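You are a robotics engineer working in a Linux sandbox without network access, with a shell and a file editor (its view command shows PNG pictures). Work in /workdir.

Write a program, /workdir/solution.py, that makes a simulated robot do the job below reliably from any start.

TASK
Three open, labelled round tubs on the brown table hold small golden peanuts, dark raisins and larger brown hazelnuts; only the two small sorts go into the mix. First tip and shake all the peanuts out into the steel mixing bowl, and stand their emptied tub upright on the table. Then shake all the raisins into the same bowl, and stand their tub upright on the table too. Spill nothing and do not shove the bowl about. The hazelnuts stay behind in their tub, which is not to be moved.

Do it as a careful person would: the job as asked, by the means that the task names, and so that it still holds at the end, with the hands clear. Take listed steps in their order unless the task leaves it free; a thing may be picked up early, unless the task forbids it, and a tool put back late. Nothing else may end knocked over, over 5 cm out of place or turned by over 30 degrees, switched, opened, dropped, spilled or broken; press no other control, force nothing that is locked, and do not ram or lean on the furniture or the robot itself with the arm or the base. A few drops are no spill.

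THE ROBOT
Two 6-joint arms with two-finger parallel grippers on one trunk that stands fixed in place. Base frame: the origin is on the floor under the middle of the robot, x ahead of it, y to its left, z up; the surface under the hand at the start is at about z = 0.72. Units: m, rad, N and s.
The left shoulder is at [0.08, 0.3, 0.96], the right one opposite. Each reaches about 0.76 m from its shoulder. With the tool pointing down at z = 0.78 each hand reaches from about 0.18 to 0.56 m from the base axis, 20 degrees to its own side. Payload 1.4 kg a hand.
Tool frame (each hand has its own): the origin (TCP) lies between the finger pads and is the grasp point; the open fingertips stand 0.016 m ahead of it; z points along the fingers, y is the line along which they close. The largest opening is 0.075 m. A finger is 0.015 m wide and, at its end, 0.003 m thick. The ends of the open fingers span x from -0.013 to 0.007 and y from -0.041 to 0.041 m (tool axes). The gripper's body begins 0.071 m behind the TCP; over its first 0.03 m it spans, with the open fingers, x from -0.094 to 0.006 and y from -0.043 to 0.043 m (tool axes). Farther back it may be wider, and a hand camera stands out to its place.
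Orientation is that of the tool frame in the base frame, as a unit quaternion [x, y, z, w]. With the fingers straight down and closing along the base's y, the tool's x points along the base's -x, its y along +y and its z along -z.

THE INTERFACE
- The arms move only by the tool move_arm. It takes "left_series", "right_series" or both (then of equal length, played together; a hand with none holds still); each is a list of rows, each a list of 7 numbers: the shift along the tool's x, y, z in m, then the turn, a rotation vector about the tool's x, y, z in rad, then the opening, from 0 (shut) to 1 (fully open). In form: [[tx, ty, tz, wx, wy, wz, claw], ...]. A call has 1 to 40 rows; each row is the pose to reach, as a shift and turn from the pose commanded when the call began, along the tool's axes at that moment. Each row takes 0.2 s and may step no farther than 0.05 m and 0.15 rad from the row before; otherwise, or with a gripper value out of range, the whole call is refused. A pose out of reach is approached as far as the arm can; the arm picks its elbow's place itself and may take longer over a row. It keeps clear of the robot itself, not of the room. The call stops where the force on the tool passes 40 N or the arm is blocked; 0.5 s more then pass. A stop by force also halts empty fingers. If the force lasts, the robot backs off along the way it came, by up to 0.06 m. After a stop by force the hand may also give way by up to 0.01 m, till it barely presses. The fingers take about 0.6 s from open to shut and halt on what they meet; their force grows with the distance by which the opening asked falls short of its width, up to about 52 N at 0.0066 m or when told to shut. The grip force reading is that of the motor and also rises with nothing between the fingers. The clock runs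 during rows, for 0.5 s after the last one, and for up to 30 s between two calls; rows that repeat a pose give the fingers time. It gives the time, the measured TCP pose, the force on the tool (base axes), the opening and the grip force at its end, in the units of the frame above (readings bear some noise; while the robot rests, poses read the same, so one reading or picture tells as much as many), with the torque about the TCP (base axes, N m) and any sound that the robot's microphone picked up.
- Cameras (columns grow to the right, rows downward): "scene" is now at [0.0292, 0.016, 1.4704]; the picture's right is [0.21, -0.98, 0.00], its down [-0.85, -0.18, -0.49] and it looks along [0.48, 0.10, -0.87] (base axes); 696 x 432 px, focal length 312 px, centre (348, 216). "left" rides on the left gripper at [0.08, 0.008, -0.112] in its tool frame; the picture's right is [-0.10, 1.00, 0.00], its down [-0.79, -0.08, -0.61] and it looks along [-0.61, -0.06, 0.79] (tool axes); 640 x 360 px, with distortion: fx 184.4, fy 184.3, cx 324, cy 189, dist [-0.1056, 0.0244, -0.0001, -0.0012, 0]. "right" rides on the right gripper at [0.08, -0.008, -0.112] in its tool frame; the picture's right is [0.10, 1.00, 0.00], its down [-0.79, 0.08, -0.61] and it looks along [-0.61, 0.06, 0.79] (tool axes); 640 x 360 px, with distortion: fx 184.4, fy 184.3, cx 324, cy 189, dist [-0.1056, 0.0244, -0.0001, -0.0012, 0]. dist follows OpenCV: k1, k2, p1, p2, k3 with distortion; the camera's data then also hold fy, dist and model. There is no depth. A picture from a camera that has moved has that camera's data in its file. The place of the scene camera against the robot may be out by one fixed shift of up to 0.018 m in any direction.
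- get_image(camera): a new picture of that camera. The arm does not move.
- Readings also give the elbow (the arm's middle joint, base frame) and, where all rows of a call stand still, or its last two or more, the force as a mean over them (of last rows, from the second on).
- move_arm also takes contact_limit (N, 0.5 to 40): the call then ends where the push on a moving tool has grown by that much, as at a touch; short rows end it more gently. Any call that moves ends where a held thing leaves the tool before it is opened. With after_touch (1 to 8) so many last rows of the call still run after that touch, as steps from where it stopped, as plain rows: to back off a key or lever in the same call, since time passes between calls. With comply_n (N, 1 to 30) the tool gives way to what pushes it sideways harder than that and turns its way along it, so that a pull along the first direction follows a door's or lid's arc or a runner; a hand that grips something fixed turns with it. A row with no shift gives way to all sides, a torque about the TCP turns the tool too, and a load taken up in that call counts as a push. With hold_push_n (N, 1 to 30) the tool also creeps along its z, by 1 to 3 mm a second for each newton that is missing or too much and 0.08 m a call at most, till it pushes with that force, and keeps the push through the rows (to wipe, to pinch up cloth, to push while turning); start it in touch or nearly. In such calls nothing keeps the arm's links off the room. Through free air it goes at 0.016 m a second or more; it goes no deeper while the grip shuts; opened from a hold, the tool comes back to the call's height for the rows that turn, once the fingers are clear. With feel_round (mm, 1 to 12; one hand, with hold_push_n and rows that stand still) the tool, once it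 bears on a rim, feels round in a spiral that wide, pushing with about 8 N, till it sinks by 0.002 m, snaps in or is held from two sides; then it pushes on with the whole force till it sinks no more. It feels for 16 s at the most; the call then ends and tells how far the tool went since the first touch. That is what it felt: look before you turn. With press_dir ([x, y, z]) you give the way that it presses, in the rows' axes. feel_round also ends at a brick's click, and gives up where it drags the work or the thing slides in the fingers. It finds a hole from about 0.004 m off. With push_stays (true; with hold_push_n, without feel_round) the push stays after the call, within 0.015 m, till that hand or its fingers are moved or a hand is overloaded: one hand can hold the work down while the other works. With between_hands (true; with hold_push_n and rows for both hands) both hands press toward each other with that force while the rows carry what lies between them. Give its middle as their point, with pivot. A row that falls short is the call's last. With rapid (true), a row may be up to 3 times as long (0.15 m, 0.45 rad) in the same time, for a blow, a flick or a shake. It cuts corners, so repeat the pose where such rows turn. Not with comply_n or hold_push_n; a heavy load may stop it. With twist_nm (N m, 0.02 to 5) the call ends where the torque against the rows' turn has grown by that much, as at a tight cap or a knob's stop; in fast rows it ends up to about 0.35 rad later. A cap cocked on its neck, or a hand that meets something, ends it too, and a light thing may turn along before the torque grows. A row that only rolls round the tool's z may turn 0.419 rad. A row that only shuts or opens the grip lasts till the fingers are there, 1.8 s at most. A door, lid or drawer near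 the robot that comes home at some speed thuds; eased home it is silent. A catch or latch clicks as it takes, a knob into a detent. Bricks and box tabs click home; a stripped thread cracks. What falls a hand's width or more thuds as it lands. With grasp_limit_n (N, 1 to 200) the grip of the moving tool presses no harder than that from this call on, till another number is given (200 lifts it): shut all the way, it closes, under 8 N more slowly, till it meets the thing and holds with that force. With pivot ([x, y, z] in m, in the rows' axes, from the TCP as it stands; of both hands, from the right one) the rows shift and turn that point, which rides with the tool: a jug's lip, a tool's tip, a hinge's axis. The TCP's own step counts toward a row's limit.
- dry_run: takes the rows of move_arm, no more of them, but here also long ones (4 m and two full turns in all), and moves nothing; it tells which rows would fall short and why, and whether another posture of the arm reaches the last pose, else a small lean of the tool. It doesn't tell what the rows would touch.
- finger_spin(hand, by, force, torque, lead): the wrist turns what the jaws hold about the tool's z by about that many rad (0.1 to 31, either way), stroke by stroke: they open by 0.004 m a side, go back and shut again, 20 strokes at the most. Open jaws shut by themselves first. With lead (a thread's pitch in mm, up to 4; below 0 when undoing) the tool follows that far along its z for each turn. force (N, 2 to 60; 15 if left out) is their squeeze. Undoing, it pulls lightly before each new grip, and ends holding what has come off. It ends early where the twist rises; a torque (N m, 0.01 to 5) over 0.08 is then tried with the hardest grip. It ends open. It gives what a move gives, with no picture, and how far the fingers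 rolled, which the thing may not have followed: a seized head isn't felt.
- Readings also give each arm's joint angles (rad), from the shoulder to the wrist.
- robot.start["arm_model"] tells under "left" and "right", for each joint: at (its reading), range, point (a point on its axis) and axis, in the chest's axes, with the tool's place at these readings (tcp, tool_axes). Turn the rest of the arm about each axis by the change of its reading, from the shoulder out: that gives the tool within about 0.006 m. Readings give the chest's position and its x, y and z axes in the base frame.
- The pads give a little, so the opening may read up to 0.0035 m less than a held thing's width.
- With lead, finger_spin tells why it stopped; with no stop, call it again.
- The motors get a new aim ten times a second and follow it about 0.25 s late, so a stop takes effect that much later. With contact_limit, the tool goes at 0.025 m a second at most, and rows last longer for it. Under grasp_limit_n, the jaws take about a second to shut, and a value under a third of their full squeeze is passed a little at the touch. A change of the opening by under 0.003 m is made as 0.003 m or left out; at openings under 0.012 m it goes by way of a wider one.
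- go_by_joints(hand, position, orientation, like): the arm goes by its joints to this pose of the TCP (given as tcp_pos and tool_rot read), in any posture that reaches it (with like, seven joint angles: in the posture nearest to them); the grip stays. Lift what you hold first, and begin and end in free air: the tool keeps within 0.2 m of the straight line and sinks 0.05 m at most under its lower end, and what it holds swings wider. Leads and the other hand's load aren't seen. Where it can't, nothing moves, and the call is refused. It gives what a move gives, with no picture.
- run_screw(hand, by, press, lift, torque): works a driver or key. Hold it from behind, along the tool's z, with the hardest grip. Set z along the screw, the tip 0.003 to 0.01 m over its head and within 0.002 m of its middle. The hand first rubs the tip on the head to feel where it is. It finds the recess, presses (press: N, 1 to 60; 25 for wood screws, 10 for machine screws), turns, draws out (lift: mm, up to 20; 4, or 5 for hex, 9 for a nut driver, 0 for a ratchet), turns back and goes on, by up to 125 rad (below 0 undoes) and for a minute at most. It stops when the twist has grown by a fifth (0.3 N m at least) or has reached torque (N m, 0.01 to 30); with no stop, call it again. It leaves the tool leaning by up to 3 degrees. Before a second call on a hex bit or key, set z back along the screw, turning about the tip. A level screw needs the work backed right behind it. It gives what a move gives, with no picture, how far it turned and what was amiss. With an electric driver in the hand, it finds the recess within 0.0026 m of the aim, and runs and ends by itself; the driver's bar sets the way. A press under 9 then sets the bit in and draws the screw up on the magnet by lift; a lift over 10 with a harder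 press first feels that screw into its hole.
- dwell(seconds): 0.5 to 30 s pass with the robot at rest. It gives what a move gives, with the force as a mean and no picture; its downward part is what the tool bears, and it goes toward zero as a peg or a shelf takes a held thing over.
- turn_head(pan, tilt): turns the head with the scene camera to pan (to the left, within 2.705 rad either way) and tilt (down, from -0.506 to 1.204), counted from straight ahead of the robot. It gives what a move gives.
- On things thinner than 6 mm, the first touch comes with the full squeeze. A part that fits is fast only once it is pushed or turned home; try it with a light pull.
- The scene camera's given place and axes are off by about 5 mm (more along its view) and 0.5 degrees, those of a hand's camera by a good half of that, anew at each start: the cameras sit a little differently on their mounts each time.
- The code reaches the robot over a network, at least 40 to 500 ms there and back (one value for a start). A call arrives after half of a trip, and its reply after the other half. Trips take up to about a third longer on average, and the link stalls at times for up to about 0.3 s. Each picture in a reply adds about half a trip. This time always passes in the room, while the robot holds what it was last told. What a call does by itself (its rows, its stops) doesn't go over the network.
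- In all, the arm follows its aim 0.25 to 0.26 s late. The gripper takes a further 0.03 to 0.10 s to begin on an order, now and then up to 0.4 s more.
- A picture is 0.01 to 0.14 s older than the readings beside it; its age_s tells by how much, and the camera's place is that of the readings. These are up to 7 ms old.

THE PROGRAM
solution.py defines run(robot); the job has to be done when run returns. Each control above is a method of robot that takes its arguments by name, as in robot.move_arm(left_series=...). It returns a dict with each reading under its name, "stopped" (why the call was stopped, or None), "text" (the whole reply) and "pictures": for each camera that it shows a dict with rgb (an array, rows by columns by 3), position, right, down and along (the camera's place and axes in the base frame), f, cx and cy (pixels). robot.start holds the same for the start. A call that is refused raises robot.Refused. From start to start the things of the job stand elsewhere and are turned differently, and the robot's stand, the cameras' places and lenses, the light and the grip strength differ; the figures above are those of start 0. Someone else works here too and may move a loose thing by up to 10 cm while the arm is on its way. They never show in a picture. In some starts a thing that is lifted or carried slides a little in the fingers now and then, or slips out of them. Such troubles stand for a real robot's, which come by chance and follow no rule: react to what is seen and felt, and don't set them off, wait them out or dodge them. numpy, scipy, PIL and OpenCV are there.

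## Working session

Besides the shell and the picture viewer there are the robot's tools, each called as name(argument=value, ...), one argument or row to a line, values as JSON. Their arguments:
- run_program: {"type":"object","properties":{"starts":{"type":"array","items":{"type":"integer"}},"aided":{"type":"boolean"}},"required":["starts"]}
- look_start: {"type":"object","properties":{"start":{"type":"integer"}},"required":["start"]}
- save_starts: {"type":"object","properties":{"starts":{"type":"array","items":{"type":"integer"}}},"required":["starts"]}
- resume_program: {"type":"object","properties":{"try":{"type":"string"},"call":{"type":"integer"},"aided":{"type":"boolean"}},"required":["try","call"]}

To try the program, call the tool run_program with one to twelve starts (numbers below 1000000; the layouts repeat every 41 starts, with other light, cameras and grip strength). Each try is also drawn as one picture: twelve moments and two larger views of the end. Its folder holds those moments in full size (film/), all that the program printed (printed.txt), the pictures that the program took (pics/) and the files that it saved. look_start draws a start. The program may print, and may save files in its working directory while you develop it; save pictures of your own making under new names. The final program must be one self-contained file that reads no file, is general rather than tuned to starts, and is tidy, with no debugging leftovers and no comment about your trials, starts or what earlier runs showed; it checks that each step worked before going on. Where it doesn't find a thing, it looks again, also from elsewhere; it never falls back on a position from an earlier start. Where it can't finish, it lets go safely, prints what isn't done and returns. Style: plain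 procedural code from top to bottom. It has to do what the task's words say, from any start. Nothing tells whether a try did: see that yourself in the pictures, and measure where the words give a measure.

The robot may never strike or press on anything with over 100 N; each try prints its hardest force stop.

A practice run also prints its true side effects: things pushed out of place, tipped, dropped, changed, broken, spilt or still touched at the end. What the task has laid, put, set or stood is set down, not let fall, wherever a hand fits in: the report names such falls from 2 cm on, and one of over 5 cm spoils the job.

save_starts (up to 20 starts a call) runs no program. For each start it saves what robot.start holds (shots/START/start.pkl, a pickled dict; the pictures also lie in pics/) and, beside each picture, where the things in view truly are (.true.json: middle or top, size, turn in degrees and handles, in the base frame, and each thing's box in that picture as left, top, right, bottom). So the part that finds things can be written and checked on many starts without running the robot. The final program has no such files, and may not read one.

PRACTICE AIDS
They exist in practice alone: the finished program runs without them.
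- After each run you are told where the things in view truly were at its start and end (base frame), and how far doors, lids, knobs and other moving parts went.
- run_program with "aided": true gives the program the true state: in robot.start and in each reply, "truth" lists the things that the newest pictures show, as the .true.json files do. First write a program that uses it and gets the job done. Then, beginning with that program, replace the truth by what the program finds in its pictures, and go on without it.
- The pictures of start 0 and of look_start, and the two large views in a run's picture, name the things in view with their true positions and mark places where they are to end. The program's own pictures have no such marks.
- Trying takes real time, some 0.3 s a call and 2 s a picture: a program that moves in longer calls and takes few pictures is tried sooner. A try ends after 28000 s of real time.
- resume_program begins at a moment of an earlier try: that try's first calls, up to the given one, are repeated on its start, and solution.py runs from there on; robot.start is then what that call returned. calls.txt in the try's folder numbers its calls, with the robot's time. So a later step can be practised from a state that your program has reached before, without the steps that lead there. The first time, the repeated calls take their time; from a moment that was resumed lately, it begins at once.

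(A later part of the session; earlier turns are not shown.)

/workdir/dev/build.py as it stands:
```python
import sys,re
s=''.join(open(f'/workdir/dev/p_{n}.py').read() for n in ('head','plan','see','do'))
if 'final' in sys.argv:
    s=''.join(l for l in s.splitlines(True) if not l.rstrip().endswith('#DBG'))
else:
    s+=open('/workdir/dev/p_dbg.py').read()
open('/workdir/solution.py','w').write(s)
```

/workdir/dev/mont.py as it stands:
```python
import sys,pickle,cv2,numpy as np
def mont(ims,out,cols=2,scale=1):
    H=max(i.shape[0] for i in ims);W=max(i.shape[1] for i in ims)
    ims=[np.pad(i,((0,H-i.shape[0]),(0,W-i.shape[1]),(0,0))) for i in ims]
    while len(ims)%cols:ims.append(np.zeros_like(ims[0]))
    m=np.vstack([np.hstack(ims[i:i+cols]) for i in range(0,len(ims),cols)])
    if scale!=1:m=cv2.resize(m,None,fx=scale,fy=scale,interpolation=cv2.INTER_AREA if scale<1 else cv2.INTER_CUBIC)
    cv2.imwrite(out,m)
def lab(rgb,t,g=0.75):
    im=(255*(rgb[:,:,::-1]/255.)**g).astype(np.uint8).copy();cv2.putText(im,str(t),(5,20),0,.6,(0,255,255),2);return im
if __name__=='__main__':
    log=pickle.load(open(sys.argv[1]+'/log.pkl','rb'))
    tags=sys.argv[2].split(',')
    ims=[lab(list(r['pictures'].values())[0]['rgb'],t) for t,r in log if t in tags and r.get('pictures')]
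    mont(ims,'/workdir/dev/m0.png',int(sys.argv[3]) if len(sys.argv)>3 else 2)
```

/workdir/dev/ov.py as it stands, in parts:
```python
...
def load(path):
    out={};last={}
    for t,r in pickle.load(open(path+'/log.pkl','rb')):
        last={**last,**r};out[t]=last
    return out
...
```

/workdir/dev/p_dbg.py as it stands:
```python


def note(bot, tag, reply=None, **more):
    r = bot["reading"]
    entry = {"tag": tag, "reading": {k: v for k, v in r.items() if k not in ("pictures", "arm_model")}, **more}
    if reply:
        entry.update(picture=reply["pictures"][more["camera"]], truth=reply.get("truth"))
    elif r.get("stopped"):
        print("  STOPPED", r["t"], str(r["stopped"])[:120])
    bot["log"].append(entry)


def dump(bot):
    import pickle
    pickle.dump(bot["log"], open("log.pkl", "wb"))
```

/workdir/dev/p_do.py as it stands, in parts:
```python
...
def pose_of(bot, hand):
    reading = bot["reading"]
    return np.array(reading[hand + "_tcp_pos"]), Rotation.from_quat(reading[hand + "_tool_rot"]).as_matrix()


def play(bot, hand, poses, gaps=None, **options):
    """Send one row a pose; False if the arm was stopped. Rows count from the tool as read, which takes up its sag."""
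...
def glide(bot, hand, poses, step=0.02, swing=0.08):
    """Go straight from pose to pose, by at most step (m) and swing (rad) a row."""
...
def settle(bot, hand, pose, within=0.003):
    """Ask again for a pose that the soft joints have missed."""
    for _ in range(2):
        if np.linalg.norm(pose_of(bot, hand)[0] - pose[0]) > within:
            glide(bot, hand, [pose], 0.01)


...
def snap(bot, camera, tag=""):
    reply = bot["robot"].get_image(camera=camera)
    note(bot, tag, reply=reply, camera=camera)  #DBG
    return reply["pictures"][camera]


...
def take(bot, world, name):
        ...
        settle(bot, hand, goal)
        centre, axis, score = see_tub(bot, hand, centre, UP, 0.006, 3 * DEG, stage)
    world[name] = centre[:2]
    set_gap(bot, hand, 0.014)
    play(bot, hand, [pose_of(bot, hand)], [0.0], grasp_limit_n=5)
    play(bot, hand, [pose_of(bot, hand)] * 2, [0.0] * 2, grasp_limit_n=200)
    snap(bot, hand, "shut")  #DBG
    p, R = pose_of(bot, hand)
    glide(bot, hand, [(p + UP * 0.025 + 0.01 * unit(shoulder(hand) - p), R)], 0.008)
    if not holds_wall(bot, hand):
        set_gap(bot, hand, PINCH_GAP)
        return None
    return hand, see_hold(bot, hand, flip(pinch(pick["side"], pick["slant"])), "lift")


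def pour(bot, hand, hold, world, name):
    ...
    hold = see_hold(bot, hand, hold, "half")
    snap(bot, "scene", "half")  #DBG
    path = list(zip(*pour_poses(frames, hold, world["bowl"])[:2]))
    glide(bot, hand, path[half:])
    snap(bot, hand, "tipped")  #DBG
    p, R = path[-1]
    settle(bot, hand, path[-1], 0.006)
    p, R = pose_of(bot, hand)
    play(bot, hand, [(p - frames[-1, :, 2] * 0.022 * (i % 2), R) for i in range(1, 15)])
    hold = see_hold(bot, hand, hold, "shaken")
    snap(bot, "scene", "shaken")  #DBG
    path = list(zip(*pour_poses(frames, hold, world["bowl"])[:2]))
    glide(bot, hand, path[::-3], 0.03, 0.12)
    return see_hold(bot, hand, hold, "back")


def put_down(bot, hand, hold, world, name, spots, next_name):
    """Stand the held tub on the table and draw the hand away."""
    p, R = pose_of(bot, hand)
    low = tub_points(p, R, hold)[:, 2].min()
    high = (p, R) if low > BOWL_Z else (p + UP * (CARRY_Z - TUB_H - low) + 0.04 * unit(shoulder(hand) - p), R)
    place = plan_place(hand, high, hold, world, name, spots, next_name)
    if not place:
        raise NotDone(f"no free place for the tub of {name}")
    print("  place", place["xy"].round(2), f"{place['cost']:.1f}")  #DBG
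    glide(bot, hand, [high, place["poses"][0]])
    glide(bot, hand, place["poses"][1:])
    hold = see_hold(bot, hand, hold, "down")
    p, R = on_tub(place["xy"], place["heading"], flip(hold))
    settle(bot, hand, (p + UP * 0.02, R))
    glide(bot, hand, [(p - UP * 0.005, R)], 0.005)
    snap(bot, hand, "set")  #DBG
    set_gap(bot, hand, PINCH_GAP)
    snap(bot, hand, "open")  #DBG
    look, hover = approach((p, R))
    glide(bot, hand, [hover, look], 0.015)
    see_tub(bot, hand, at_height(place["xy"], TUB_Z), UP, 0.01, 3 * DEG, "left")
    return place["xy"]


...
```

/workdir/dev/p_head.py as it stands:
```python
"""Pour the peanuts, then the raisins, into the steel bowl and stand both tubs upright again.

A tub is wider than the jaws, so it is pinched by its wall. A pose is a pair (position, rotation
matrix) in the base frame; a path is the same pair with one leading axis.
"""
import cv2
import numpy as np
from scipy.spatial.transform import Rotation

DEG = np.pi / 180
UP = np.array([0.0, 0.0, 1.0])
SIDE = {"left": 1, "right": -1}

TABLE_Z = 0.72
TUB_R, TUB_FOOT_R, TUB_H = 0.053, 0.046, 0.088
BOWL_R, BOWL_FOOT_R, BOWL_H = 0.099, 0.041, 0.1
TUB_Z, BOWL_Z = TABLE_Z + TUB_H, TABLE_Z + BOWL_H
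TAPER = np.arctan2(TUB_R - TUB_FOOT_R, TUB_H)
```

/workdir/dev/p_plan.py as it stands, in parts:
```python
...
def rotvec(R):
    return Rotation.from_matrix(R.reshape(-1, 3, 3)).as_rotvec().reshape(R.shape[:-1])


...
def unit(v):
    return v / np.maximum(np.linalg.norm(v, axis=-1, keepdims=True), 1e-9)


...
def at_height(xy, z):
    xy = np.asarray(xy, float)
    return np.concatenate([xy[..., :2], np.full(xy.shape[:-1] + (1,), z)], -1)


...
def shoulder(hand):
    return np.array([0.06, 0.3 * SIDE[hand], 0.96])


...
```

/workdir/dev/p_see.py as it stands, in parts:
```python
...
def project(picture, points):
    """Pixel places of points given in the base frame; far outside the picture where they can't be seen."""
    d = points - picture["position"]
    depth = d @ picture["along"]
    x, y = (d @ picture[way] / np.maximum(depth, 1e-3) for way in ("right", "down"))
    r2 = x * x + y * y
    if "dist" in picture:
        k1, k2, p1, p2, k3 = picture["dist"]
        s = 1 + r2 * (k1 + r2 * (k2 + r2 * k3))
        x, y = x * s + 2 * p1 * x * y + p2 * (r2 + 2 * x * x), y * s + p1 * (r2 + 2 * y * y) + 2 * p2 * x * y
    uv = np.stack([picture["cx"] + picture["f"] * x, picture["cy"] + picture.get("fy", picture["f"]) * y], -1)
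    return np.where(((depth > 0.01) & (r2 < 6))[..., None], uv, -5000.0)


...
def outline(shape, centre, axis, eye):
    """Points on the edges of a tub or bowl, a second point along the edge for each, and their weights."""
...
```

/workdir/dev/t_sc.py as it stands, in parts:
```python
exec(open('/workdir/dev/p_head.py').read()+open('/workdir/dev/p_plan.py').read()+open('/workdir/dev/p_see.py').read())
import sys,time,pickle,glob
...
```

run_program(
  starts=[2,3,8,14],
  aided=true,
)

```text
start 2: the program ran to its end; ended at 202 s after 101 calls; force stops 0; side effects: none; picture: runs/008_start2/film.png
truly, at the start (base frame, m): tub of peanuts middle [0.528, -0.075, 0.764], turned -15.0 degrees; steel mixing bowl middle [0.365, 0.217, 0.77], turned -37.0 degrees; brown table top [0.678, 0.33, 0.72], turned -90.0 degrees; tub of raisins middle [0.684, 0.132, 0.764], turned 147.0 degrees; tub of hazelnuts middle [0.68, 0.318, 0.764], turned -90.0 degrees; flour scoop middle [0.67, -0.202, 0.736], turned -90.0 degrees; clear tub middle [0.651, 0.539, 0.747], turned -90.0 degrees; right box latch middle [0.801, 0.414, 0.835], turned to 0.0 degrees (shut 0.0, open 80.0); clear tub middle [0.8, -0.232, 0.747], turned 0.0 degrees
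truly, at the end (base frame, m): tub of peanuts middle [0.537, -0.066, 0.764], turned -16.0 degrees; steel mixing bowl middle [0.365, 0.217, 0.77], turned -37.0 degrees; brown table top [0.678, 0.33, 0.72], turned -90.0 degrees; tub of raisins middle [0.611, 0.173, 0.764], turned -169.0 degrees
truly, parts that move: right box latch turns from 0 (shut) to 80 (open) degrees: 0 at the start, 0 to 0 on the way, 0 at the end; kitchen scale tare button slides from 0 (shut) to 2 (open) mm: -0 at the start, -0 to -0 on the way, -0 at the end
peanuts left -1 slant 54 tip 0 heading 300 1.5
  place [ 0.53 -0.07] 2.0
raisins left -1 slant 54 tip 0 heading 324 1.5
  place [0.6  0.17] 0.5

start 3: the program ran to its end; ended at 160 s after 99 calls; force stops 0; side effects: none; picture: runs/008_start3/film.png
truly, at the start (base frame, m): tub of peanuts middle [0.612, -0.08, 0.764], turned -90.0 degrees; steel mixing bowl middle [0.405, 0.06, 0.77], turned 158.0 degrees; brown table top [0.728, 0.33, 0.72], turned -90.0 degrees; tub of raisins middle [0.745, 0.027, 0.764], turned -6.0 degrees; tub of hazelnuts middle [0.694, 0.27, 0.764], turned -90.0 degrees; flour scoop middle [0.684, -0.25, 0.736], turned -90.0 degrees; clear tub middle [0.7, 0.539, 0.747], turned -90.0 degrees; clear tub middle [0.814, -0.28, 0.747], turned 0.0 degrees
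truly, at the end (base frame, m): tub of peanuts middle [0.578, -0.132, 0.764], turned -51.0 degrees; steel mixing bowl middle [0.405, 0.06, 0.77], turned 158.0 degrees; brown table top [0.728, 0.33, 0.72], turned -90.0 degrees; tub of raisins middle [0.578, 0.277, 0.764], turned 38.0 degrees
truly, parts that move: kitchen scale tare button slides from 0 (shut) to 2 (open) mm: -0 at the start, -0 to -0 on the way, -0 at the end; right box latch turns from 0 (shut) to 80 (open) degrees: 0 at the start, 0 to 0 on the way, 0 at the end; storage box handle turns from 0 (shut) to 180 (open) degrees: -0 at the start, -0 to -0 on the way, -0 at the end
peanuts right -1 slant 54 tip 0 heading 0 1.5
  place [ 0.57 -0.13] 5.1
raisins left -1 slant 54 tip 42 heading 288 4.7
  place [0.57 0.28] 0.7

start 8: the program ran to its end; ended at 173 s after 99 calls; force stops 0; side effects: none; picture: runs/008_start8/film.png
truly, at the start (base frame, m): tub of peanuts middle [0.773, -0.035, 0.764], turned -100.0 degrees; steel mixing bowl middle [0.439, 0.077, 0.77], turned 102.0 degrees; brown table top [0.728, 0.38, 0.72], turned -90.0 degrees; tub of raisins middle [0.687, 0.103, 0.764], turned 178.0 degrees; tub of hazelnuts middle [0.776, 0.32, 0.764], turned -90.0 degrees; flour scoop middle [0.766, -0.2, 0.736], turned -90.0 degrees; clear tub middle [0.7, 0.589, 0.747], turned -90.0 degrees
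truly, at the end (base frame, m): tub of peanuts middle [0.64, -0.071, 0.764], turned -137.0 degrees; steel mixing bowl middle [0.439, 0.077, 0.77], turned 102.0 degrees; brown table top [0.728, 0.38, 0.72], turned -90.0 degrees; tub of raisins middle [0.582, 0.307, 0.764], turned 161.0 degrees
truly, parts that move: kitchen scale tare button slides from 0 (shut) to 2 (open) mm: -0 at the start, -0 to -0 on the way, -0 at the end; right box latch turns from 0 (shut) to 80 (open) degrees: 0 at the start, 0 to 0 on the way, 0 at the end; storage box handle turns from 0 (shut) to 180 (open) degrees: -0 at the start, -0 to -0 on the way, -0 at the end; left box latch turns from 0 (shut) to 80 (open) degrees: 0 at the start, 0 to 0 on the way, 0 at the end
peanuts right 1 slant 54 tip 42 heading 72 4.2
  place [ 0.63 -0.07] 2.1
raisins left 1 slant 54 tip 0 heading 348 1.6
  place [0.57 0.31] 0.6

start 14: the program ran to its end; ended at 170 s after 99 calls; force stops 0; side effects: none; picture: runs/008_start14/film.png
truly, at the start (base frame, m): tub of peanuts middle [0.609, -0.076, 0.764], turned -13.0 degrees; steel mixing bowl middle [0.477, 0.241, 0.77], turned -4.0 degrees; brown table top [0.778, 0.33, 0.72], turned -90.0 degrees; tub of raisins middle [0.768, 0.014, 0.764], turned 40.0 degrees; tub of hazelnuts middle [0.78, 0.327, 0.764], turned -90.0 degrees; flour scoop middle [0.77, -0.193, 0.736], turned -90.0 degrees; clear tub middle [0.75, 0.539, 0.747], turned -90.0 degrees
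truly, at the end (base frame, m): tub of peanuts middle [0.52, -0.09, 0.764], turned -34.0 degrees; steel mixing bowl middle [0.477, 0.241, 0.77], turned -4.0 degrees; brown table top [0.778, 0.33, 0.72], turned -90.0 degrees; tub of raisins middle [0.65, 0.05, 0.764], turned 35.0 degrees
truly, parts that move: right box latch turns from 0 (shut) to 80 (open) degrees: 0 at the start, 0 to 0 on the way, 0 at the end
peanuts left 1 slant 54 tip 0 heading 348 1.6
  place [ 0.51 -0.08] 4.7
raisins left 1 slant 54 tip 42 heading 30 4.3
  place [0.65 0.05] 0.7
```

View /workdir/runs/008_start8/film.png

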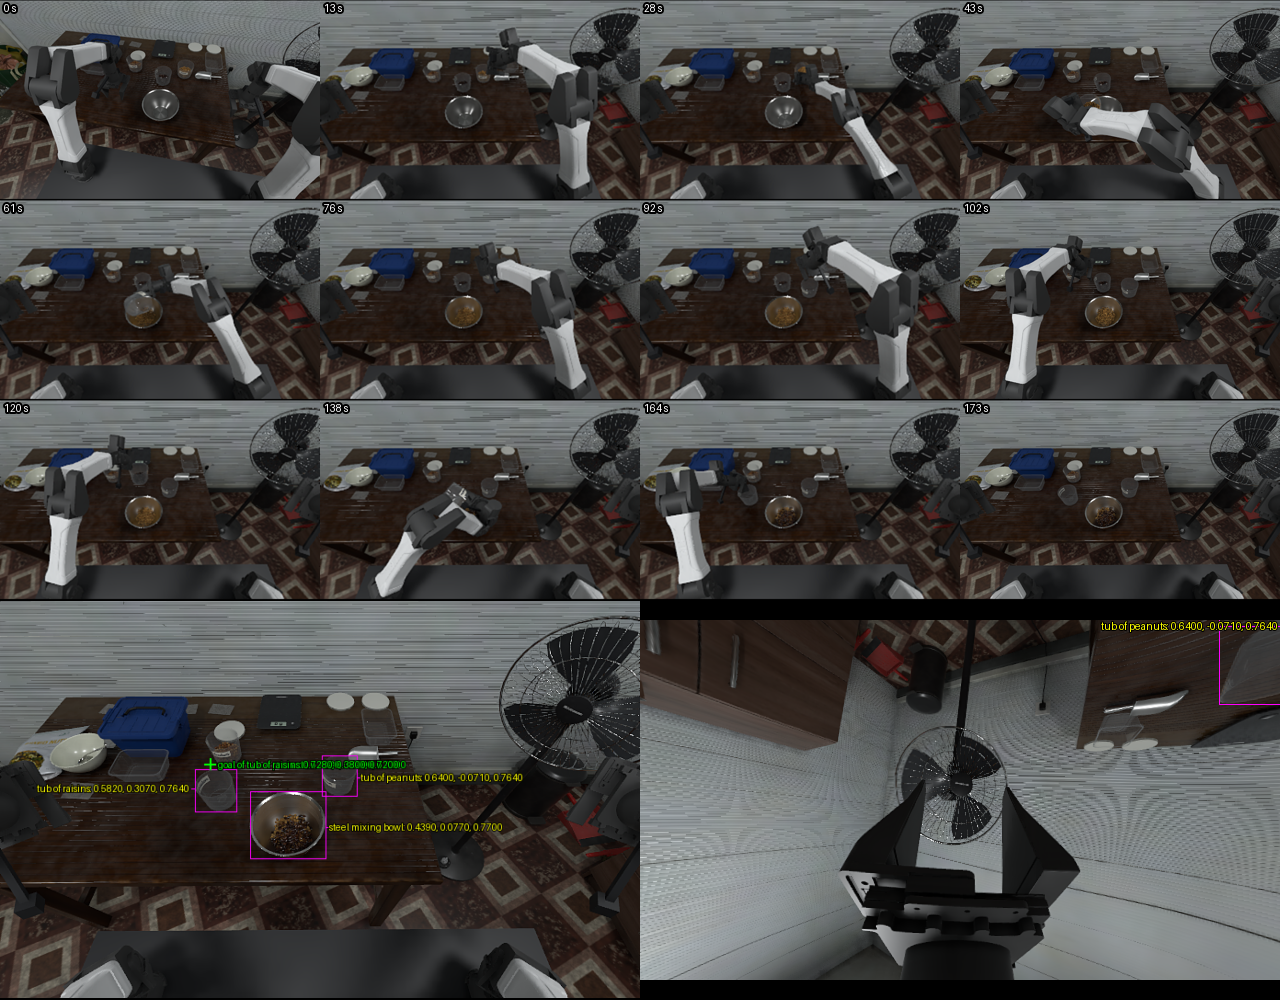

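```bash
cd /workdir && cat > dev/rv.py <<'E'
exec(open('/workdir/dev/p_head.py').read()+open('/workdir/dev/p_plan.py').read()+open('/workdir/dev/p_see.py').read())
import sys,time,pickle,glob
sys.path.insert(0,'/workdir/dev')
from mont import mont,lab
np.set_printoptions(precision=3,suppress=True,linewidth=200)
def L(run): return pickle.load(open(f'/workdir/runs/{run}/log.pkl','rb'))
def pose(e,h): return np.array(e['reading'][h+'_tcp_pos']),Rotation.from_quat(e['reading'][h+'_tool_rot']).as_matrix()
def draw(im,pic,shape,c,a,col):
    for u in project(pic,outline(shape,c,a,pic['position'])[0]):
        if abs(u).max()<2000: cv2.circle(im,(int(round(u[0])),int(round(u[1]))),1,col,-1)
def nearest(e,c):
    T=[t for t in e.get('truth') or [] if t['name'].startswith('tub of')]
    return min(T,key=lambda t:np.linalg.norm(t['centre']-c)) if T else None
def view(e,label=''):
    im=lab(e['picture']['rgb'],label+e['tag'])
    if 'seen' in e:
        draw(im,e['picture'],'tub',*e['guess'][:2],(0,0,255));draw(im,e['picture'],'tub',*e['seen'][:2],(0,255,0))
        cv2.putText(im,f"{e['seen'][2]:.2f}",(200,20),0,.6,(0,255,255),2)
    return im
def text(run):
    for e in L(run):
        r=e['reading']
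        if 'goal' in e:
            h=e['hand'];p,R=pose(e,h)
            print(f"{r['t']:6.1f} {e['tag']} {h[0]} dp{((p-e['goal'][0])*1000).round().astype(int)} dR{(rotvec(R@e['goal'][1].T)/DEG).round().astype(int)} F{np.round(r[h+'_ft_force']).astype(int)} gap {r[h+'_finger_gap']} {r[h+'_gripper_force']} {r['stopped'] or ''}")
        elif e['camera']!='scene':
            h=e['camera'];p,R=pose(e,h);o=f"       == {e['tag']}"
            if 'seen' in e:
                c,a,s=e['seen'];o+=f" s{s:.2f} inhand {(R.T@(c-p)*1000).round().astype(int)} ax {(R.T@a).round(2)} dguess {((c-e['guess'][0])*1000).round().astype(int)}"
            else: c,a=p,UP
            t=nearest(e,c-a*.044)
            if t:o+=f" true {t['name'][7:10]} tilt {t['tilt']} z{t['foot_top_z']}"+(f" err {((c-a*.044-t['centre'])*1000).round().astype(int)} seen tilt {np.arccos(a[2])/DEG:.0f}" if 'seen' in e else '')
            print(o)
if __name__=='__main__':
    if len(sys.argv)==2:text(sys.argv[1])
    else:
        tags=sys.argv[2].split(',');cam=sys.argv[3] if len(sys.argv)>3 else 'hand'
        ims=[view(e,r.split('start')[1]+' ') for r in sys.argv[1].split(',') for e in L(r) if 'picture' in e and e['tag'] in tags and (e['camera']=='scene')==(cam=='scene')]
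        mont(ims,'/workdir/dev/m0.png',int(sys.argv[4]) if len(sys.argv)>4 else 4,float(sys.argv[5]) if len(sys.argv)>5 else .65)
E
python3 dev/rv.py 008_start8 | head -62; python3 dev/rv.py 008_start8 look,hover,in,shut,lift,over,half,tipped,shaken,down,open,left
```

```text
   1.5 move l dp[ 0  1 -6] dR[0 1 0] F[ 0  0 -2] gap 0.075 0.1 
   3.0 joints l dp[0 0 0] dR[0 1 0] F[4 0 3] gap 0.075 0.1 
   4.6 move r dp[ 0 -1 -4] dR[0 1 0] F[ 0  1 -3] gap 0.075 0.1 
   6.1 joints r dp[ 1 -1  2] dR[0 0 0] F[3 0 3] gap 0.075 0.1 
  12.7 joints r dp[-4  1 -1] dR[0 1 0] F[-9 -3 -2] gap 0.075 0.1 
  14.4 move r dp[ 2 -1  3] dR[0 0 0] F[-12  -3   0] gap 0.0639 0.0 
       == look s0.57 inhand [ 30 -51 146] ax [-0.39 -0.59 -0.71] dguess [ -4 -21  -6] true pea tilt 0 z[0.72, 0.808] err [-3 -7 -6] seen tilt 3
  17.9 move r dp[ 5 -3  5] dR[ 0 -1  0] F[-8 -3  4] gap 0.0639 0.0 
  18.8 move r dp[2 2 5] dR[ 0 -1  0] F[0 1 3] gap 0.0639 0.0 
  19.7 move r dp[0 1 0] dR[0 0 0] F[-4 -2  2] gap 0.0639 0.1 
       == hover s0.36 inhand [ 58 -39  75] ax [-0.54 -0.77 -0.35] dguess [ 6 17 -9] true pea tilt 0 z[0.72, 0.808] err [  2   8 -14] seen tilt 4
  22.6 move r dp[-5  1 -5] dR[0 1 0] F[-16  -7   5] gap 0.0639 0.1 
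  23.5 move r dp[0 3 1] dR[0 0 0] F[1 1 0] gap 0.0639 0.0 
       == in s0.32 inhand [ 27 -47  -4] ax [-0.51 -0.71 -0.48] dguess [-4 -9  3] true pea tilt 0 z[0.72, 0.808] err [  2   3 -11] seen tilt 6
  28.1 move r dp[ 1 -2 -2] dR[0 0 0] F[-3  0  1] gap 0.0143 7.2 
  29.0 move r dp[0 0 0] dR[0 0 0] F[-1  0  1] gap 0.0143 7.6 
  30.7 move r dp[-3 -1 -9] dR[-1  1  0] F[ 1  1 -1] gap 0.0099 52.4 
       == shut true pea tilt 43 z[0.703, 0.862]
  32.5 move r dp[ -6  -1 -25] dR[-1  2  0] F[15  6 -8] gap 0.0099 52.7 
       == lift s0.36 inhand [ -6 -47 -14] ax [-0.84 -0.1  -0.53] dguess [ 1 -2 -3] true pea tilt 41 z[0.702, 0.862] err [ 2 -1 -6] seen tilt 38
  36.4 move r dp[ -7  -3 -10] dR[0 2 0] F[ 6  3 -4] gap 0.0099 52.7 
  37.5 move r dp[-3 -1  1] dR[0 1 0] F[-5 -2 -4] gap 0.0099 53.0 
  42.0 move r dp[ 6 -1  1] dR[ 0 -4  1] F[ -3 -12  -3] gap 0.0094 51.0 
       == over s0.30 inhand [-10 -48 -11] ax [-0.83 -0.12 -0.55] dguess [4 1 2] true pea tilt 6 z[0.85, 0.955] err [4 2 1] seen tilt 6
  46.9 move r dp[ 0 -2 -8] dR[-2 -1 -1] F[5 7 0] gap 0.0094 50.4 
       == half s0.44 inhand [ -7 -49 -16] ax [-0.82 -0.12 -0.56] dguess [-5 -3  2] true pea tilt 50 z[0.831, 0.994] err [0 0 2] seen tilt 52
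  55.8 move r dp[ 3  7 20] dR[ 3 -1  0] F[ 1 -1  2] gap 0.0092 48.4 
       == tipped true pea tilt 123 z[0.85, 1.009]
  57.4 move r dp[-2 -1 -2] dR[0 1 0] F[-12  -4   2] gap 0.0092 48.4 
  60.9 move r dp[-2  1  2] dR[0 0 0] F[-10  -4   2] gap 0.009 48.1 
       == shaken s0.36 inhand [ -8 -48 -16] ax [-0.82 -0.09 -0.57] dguess [1 0 0] true pea tilt 122 z[0.83, 0.992] err [4 1 5] seen tilt 125
  67.2 move r dp[ 3 -2  4] dR[1 1 0] F[ 0 -2  2] gap 0.009 47.8 
       == back s0.31 inhand [ -7 -46 -16] ax [-0.81 -0.07 -0.58] dguess [-1  2 -1] true pea tilt 1 z[0.858, 0.948] err [-2  1 -2] seen tilt 0
  75.8 move r dp[-3 -1  1] dR[-1  0  0] F[-2 -1  0] gap 0.0087 47.0 
  77.7 move r dp[2 3 2] dR[0 0 0] F[0 0 3] gap 0.0087 47.1 
       == down s0.36 inhand [ -9 -46 -11] ax [-0.84 -0.05 -0.55] dguess [ 4  2 -1] true pea tilt 2 z[0.746, 0.838] err [ 2  1 -7] seen tilt 2
  79.6 move r dp[ -5  -4 -21] dR[-1  2  0] F[ 5  4 -2] gap 0.0087 47.2 
  80.9 move r dp[2 0 2] dR[ 0 -1  0] F[ 7  4 -2] gap 0.0087 47.0 
  82.8 move r dp[ 1  1 14] dR[ 1 -1  0] F[-5 -3  2] gap 0.0087 47.4 
       == set true pea tilt 3 z[0.731, 0.827]
  86.8 move r dp[2 0 3] dR[ 0 -1  0] F[-2 -1  1] gap 0.0637 0.1 
       == open true pea tilt 0 z[0.72, 0.808]
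  90.0 move r dp[ -1  -3 -12] dR[-1  1  0] F[ 3  2 -2] gap 0.0637 0.0 
       == left s0.54 inhand [-42 -47 122] ax [-0.55 -0.04 -0.83] dguess [ 3 -2 -3] true pea tilt 0 z[0.72, 0.808] err [-2 -1 -3] seen tilt 0
  92.3 move r dp[1 0 1] dR[0 0 0] F[-5 -2 -4] gap 0.0637 0.0 
  94.0 joints r dp[ 3 -2  3] dR[ 0 -1  0] F[4 0 3] gap 0.0637 0.1 
 100.0 joints l dp[ 1 -1  1] dR[ 0 -1  0] F[-4  1 -2] gap 0.075 0.0 
 101.7 move l dp[-3  1  5] dR[0 0 0] F[-12   1  -2] gap 0.0639 0.0 
       == look s0.59 inhand [-41 -63 119] ax [-0.51 -0.02 -0.86] dguess [  1 -12   9] true rai tilt 0 z[0.72, 0.808] err [ 8 -1  9] seen tilt 3
 105.1 move l dp[ 1  1 -2] dR[0 0 0] F[-10   3   0] gap 0.0639 0.1 
       == hover s0.40 inhand [ 27 -55  23] ax [-0.77 -0.04 -0.64] dguess [-8 -3  8] true rai tilt 0 z[0.72, 0.808] err [ 2 -4 17] seen tilt 4
 107.5 move l dp[ 0 -2  0] dR[0 0 0] F[-9  3  2] gap 0.0639 0.0 
       == in s0.35 inhand [ -8 -46 -14] ax [-0.75 -0.03 -0.66] dguess [ 0  1 -7] true rai tilt 0 z[0.72, 0.808] err [ 3 -4 10] seen tilt 6
 112.2 move l dp[ 3 -1  3] dR[ 0 -1  0] F[-1  0  0] gap 0.014 0.1 
 113.6 move l dp[ 0 -2  1] dR[0 0 0] F[-7  2  3] gap 0.0062 53.4 
 114.7 move l dp[0 0 0] dR[0 0 0] F[-1  1  1] gap 0.0062 53.0 
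       == shut true rai tilt 1 z[0.72, 0.81]
 116.5 move l dp[ -6   2 -25] dR[1 2 0] F[13 -1 -6] gap 0.006 53.1 
       == lift s0.42 inhand [ -6 -45 -13] ax [-0.74 -0.01 -0.67] dguess [ 0  4 -4] true rai tilt 2 z[0.719, 0.812] err [ 2 -2 13] seen tilt 6
 120.3 move l dp[-4  1 -6] dR[0 1 0] F[ 2 -1 -3] gap 0.006 52.4 
 121.2 move l dp[-3  1 -5] dR[0 1 0] F[-2  2 -4] gap 0.006 53.2 
 124.7 move l dp[4 0 3] dR[ 0 -2  0] F[ 2 -1 -2] gap 0.006 53.1 
```

View /workdir/dev/m0.png

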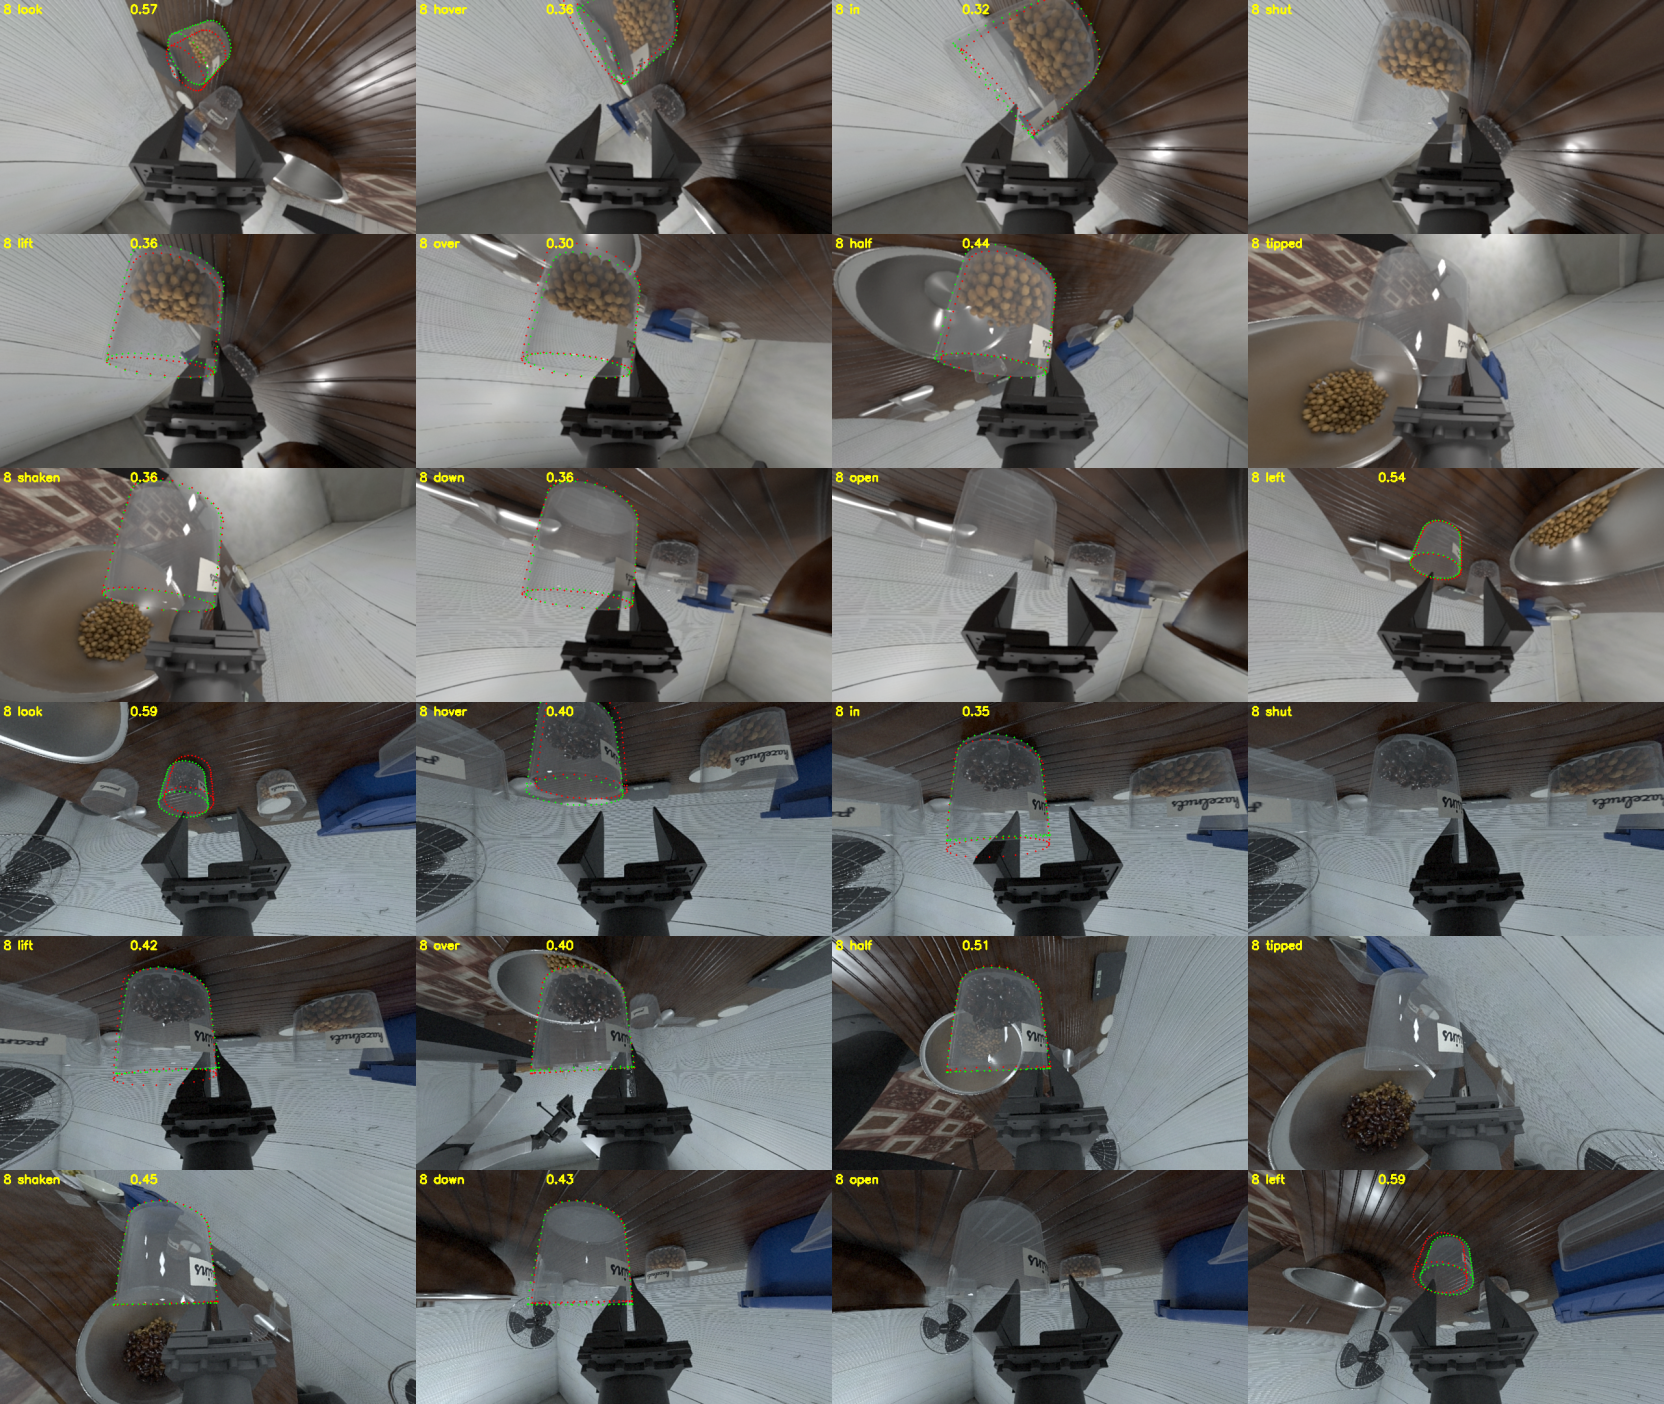

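```bash
cd /workdir && python3 - <<'E'
s=open('dev/p_do.py').read()
s=s.replace("""    for _ in range(2):
        if np.linalg.norm(pose_of(bot, hand)[0] - pose[0]) > within:""","""    for _ in range(3):
        if np.linalg.norm(pose_of(bot, hand)[0] - pose[0]) > within:""")
s=s.replace("""    glide(bot, hand, [(p + UP * 0.025 + 0.01 * unit(shoulder(hand) - p), R)], 0.008)
""","""    lifted = p + UP * 0.025 + 0.01 * unit(shoulder(hand) - p), R
    glide(bot, hand, [lifted], 0.008)
    settle(bot, hand, lifted, 0.01)
""")
s=s.replace("""    settle(bot, hand, (p + UP * 0.02, R))
    glide(bot, hand, [(p - UP * 0.005, R)], 0.005)
""","""    glide(bot, hand, [(p + UP * 0.012, R)], 0.008)
    for _ in range(7):
        before = pose_of(bot, hand)[0][2]
        glide(bot, hand, [(at_height(p, before - 0.008), R)], 0.004)
        now = pose_of(bot, hand)[0][2]
        snap(bot, hand, "lower")  #DBG
        if now < p[2] - 0.02 or (now < p[2] + 0.018 and before - now < 0.003):
            break
""")
s=s.replace("""    glide(bot, hand, path[::-3], 0.03, 0.12)""","""    glide(bot, hand, [(p + UP * 0.015, R) for p, R in path[::-3]], 0.03, 0.12)""")
s=s.replace("""    play(bot, hand, [(p - frames[-1, :, 2] * 0.022 * (i % 2), R) for i in range(1, 15)])""","""    play(bot, hand, [(p + frames[-1, :, 2] * reach, R) for reach in [-0.032, 0.012] * 7 + [-0.015]])""")
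open('dev/p_do.py','w').write(s)
E
python3 dev/build.py
```

```text
(no output)
```

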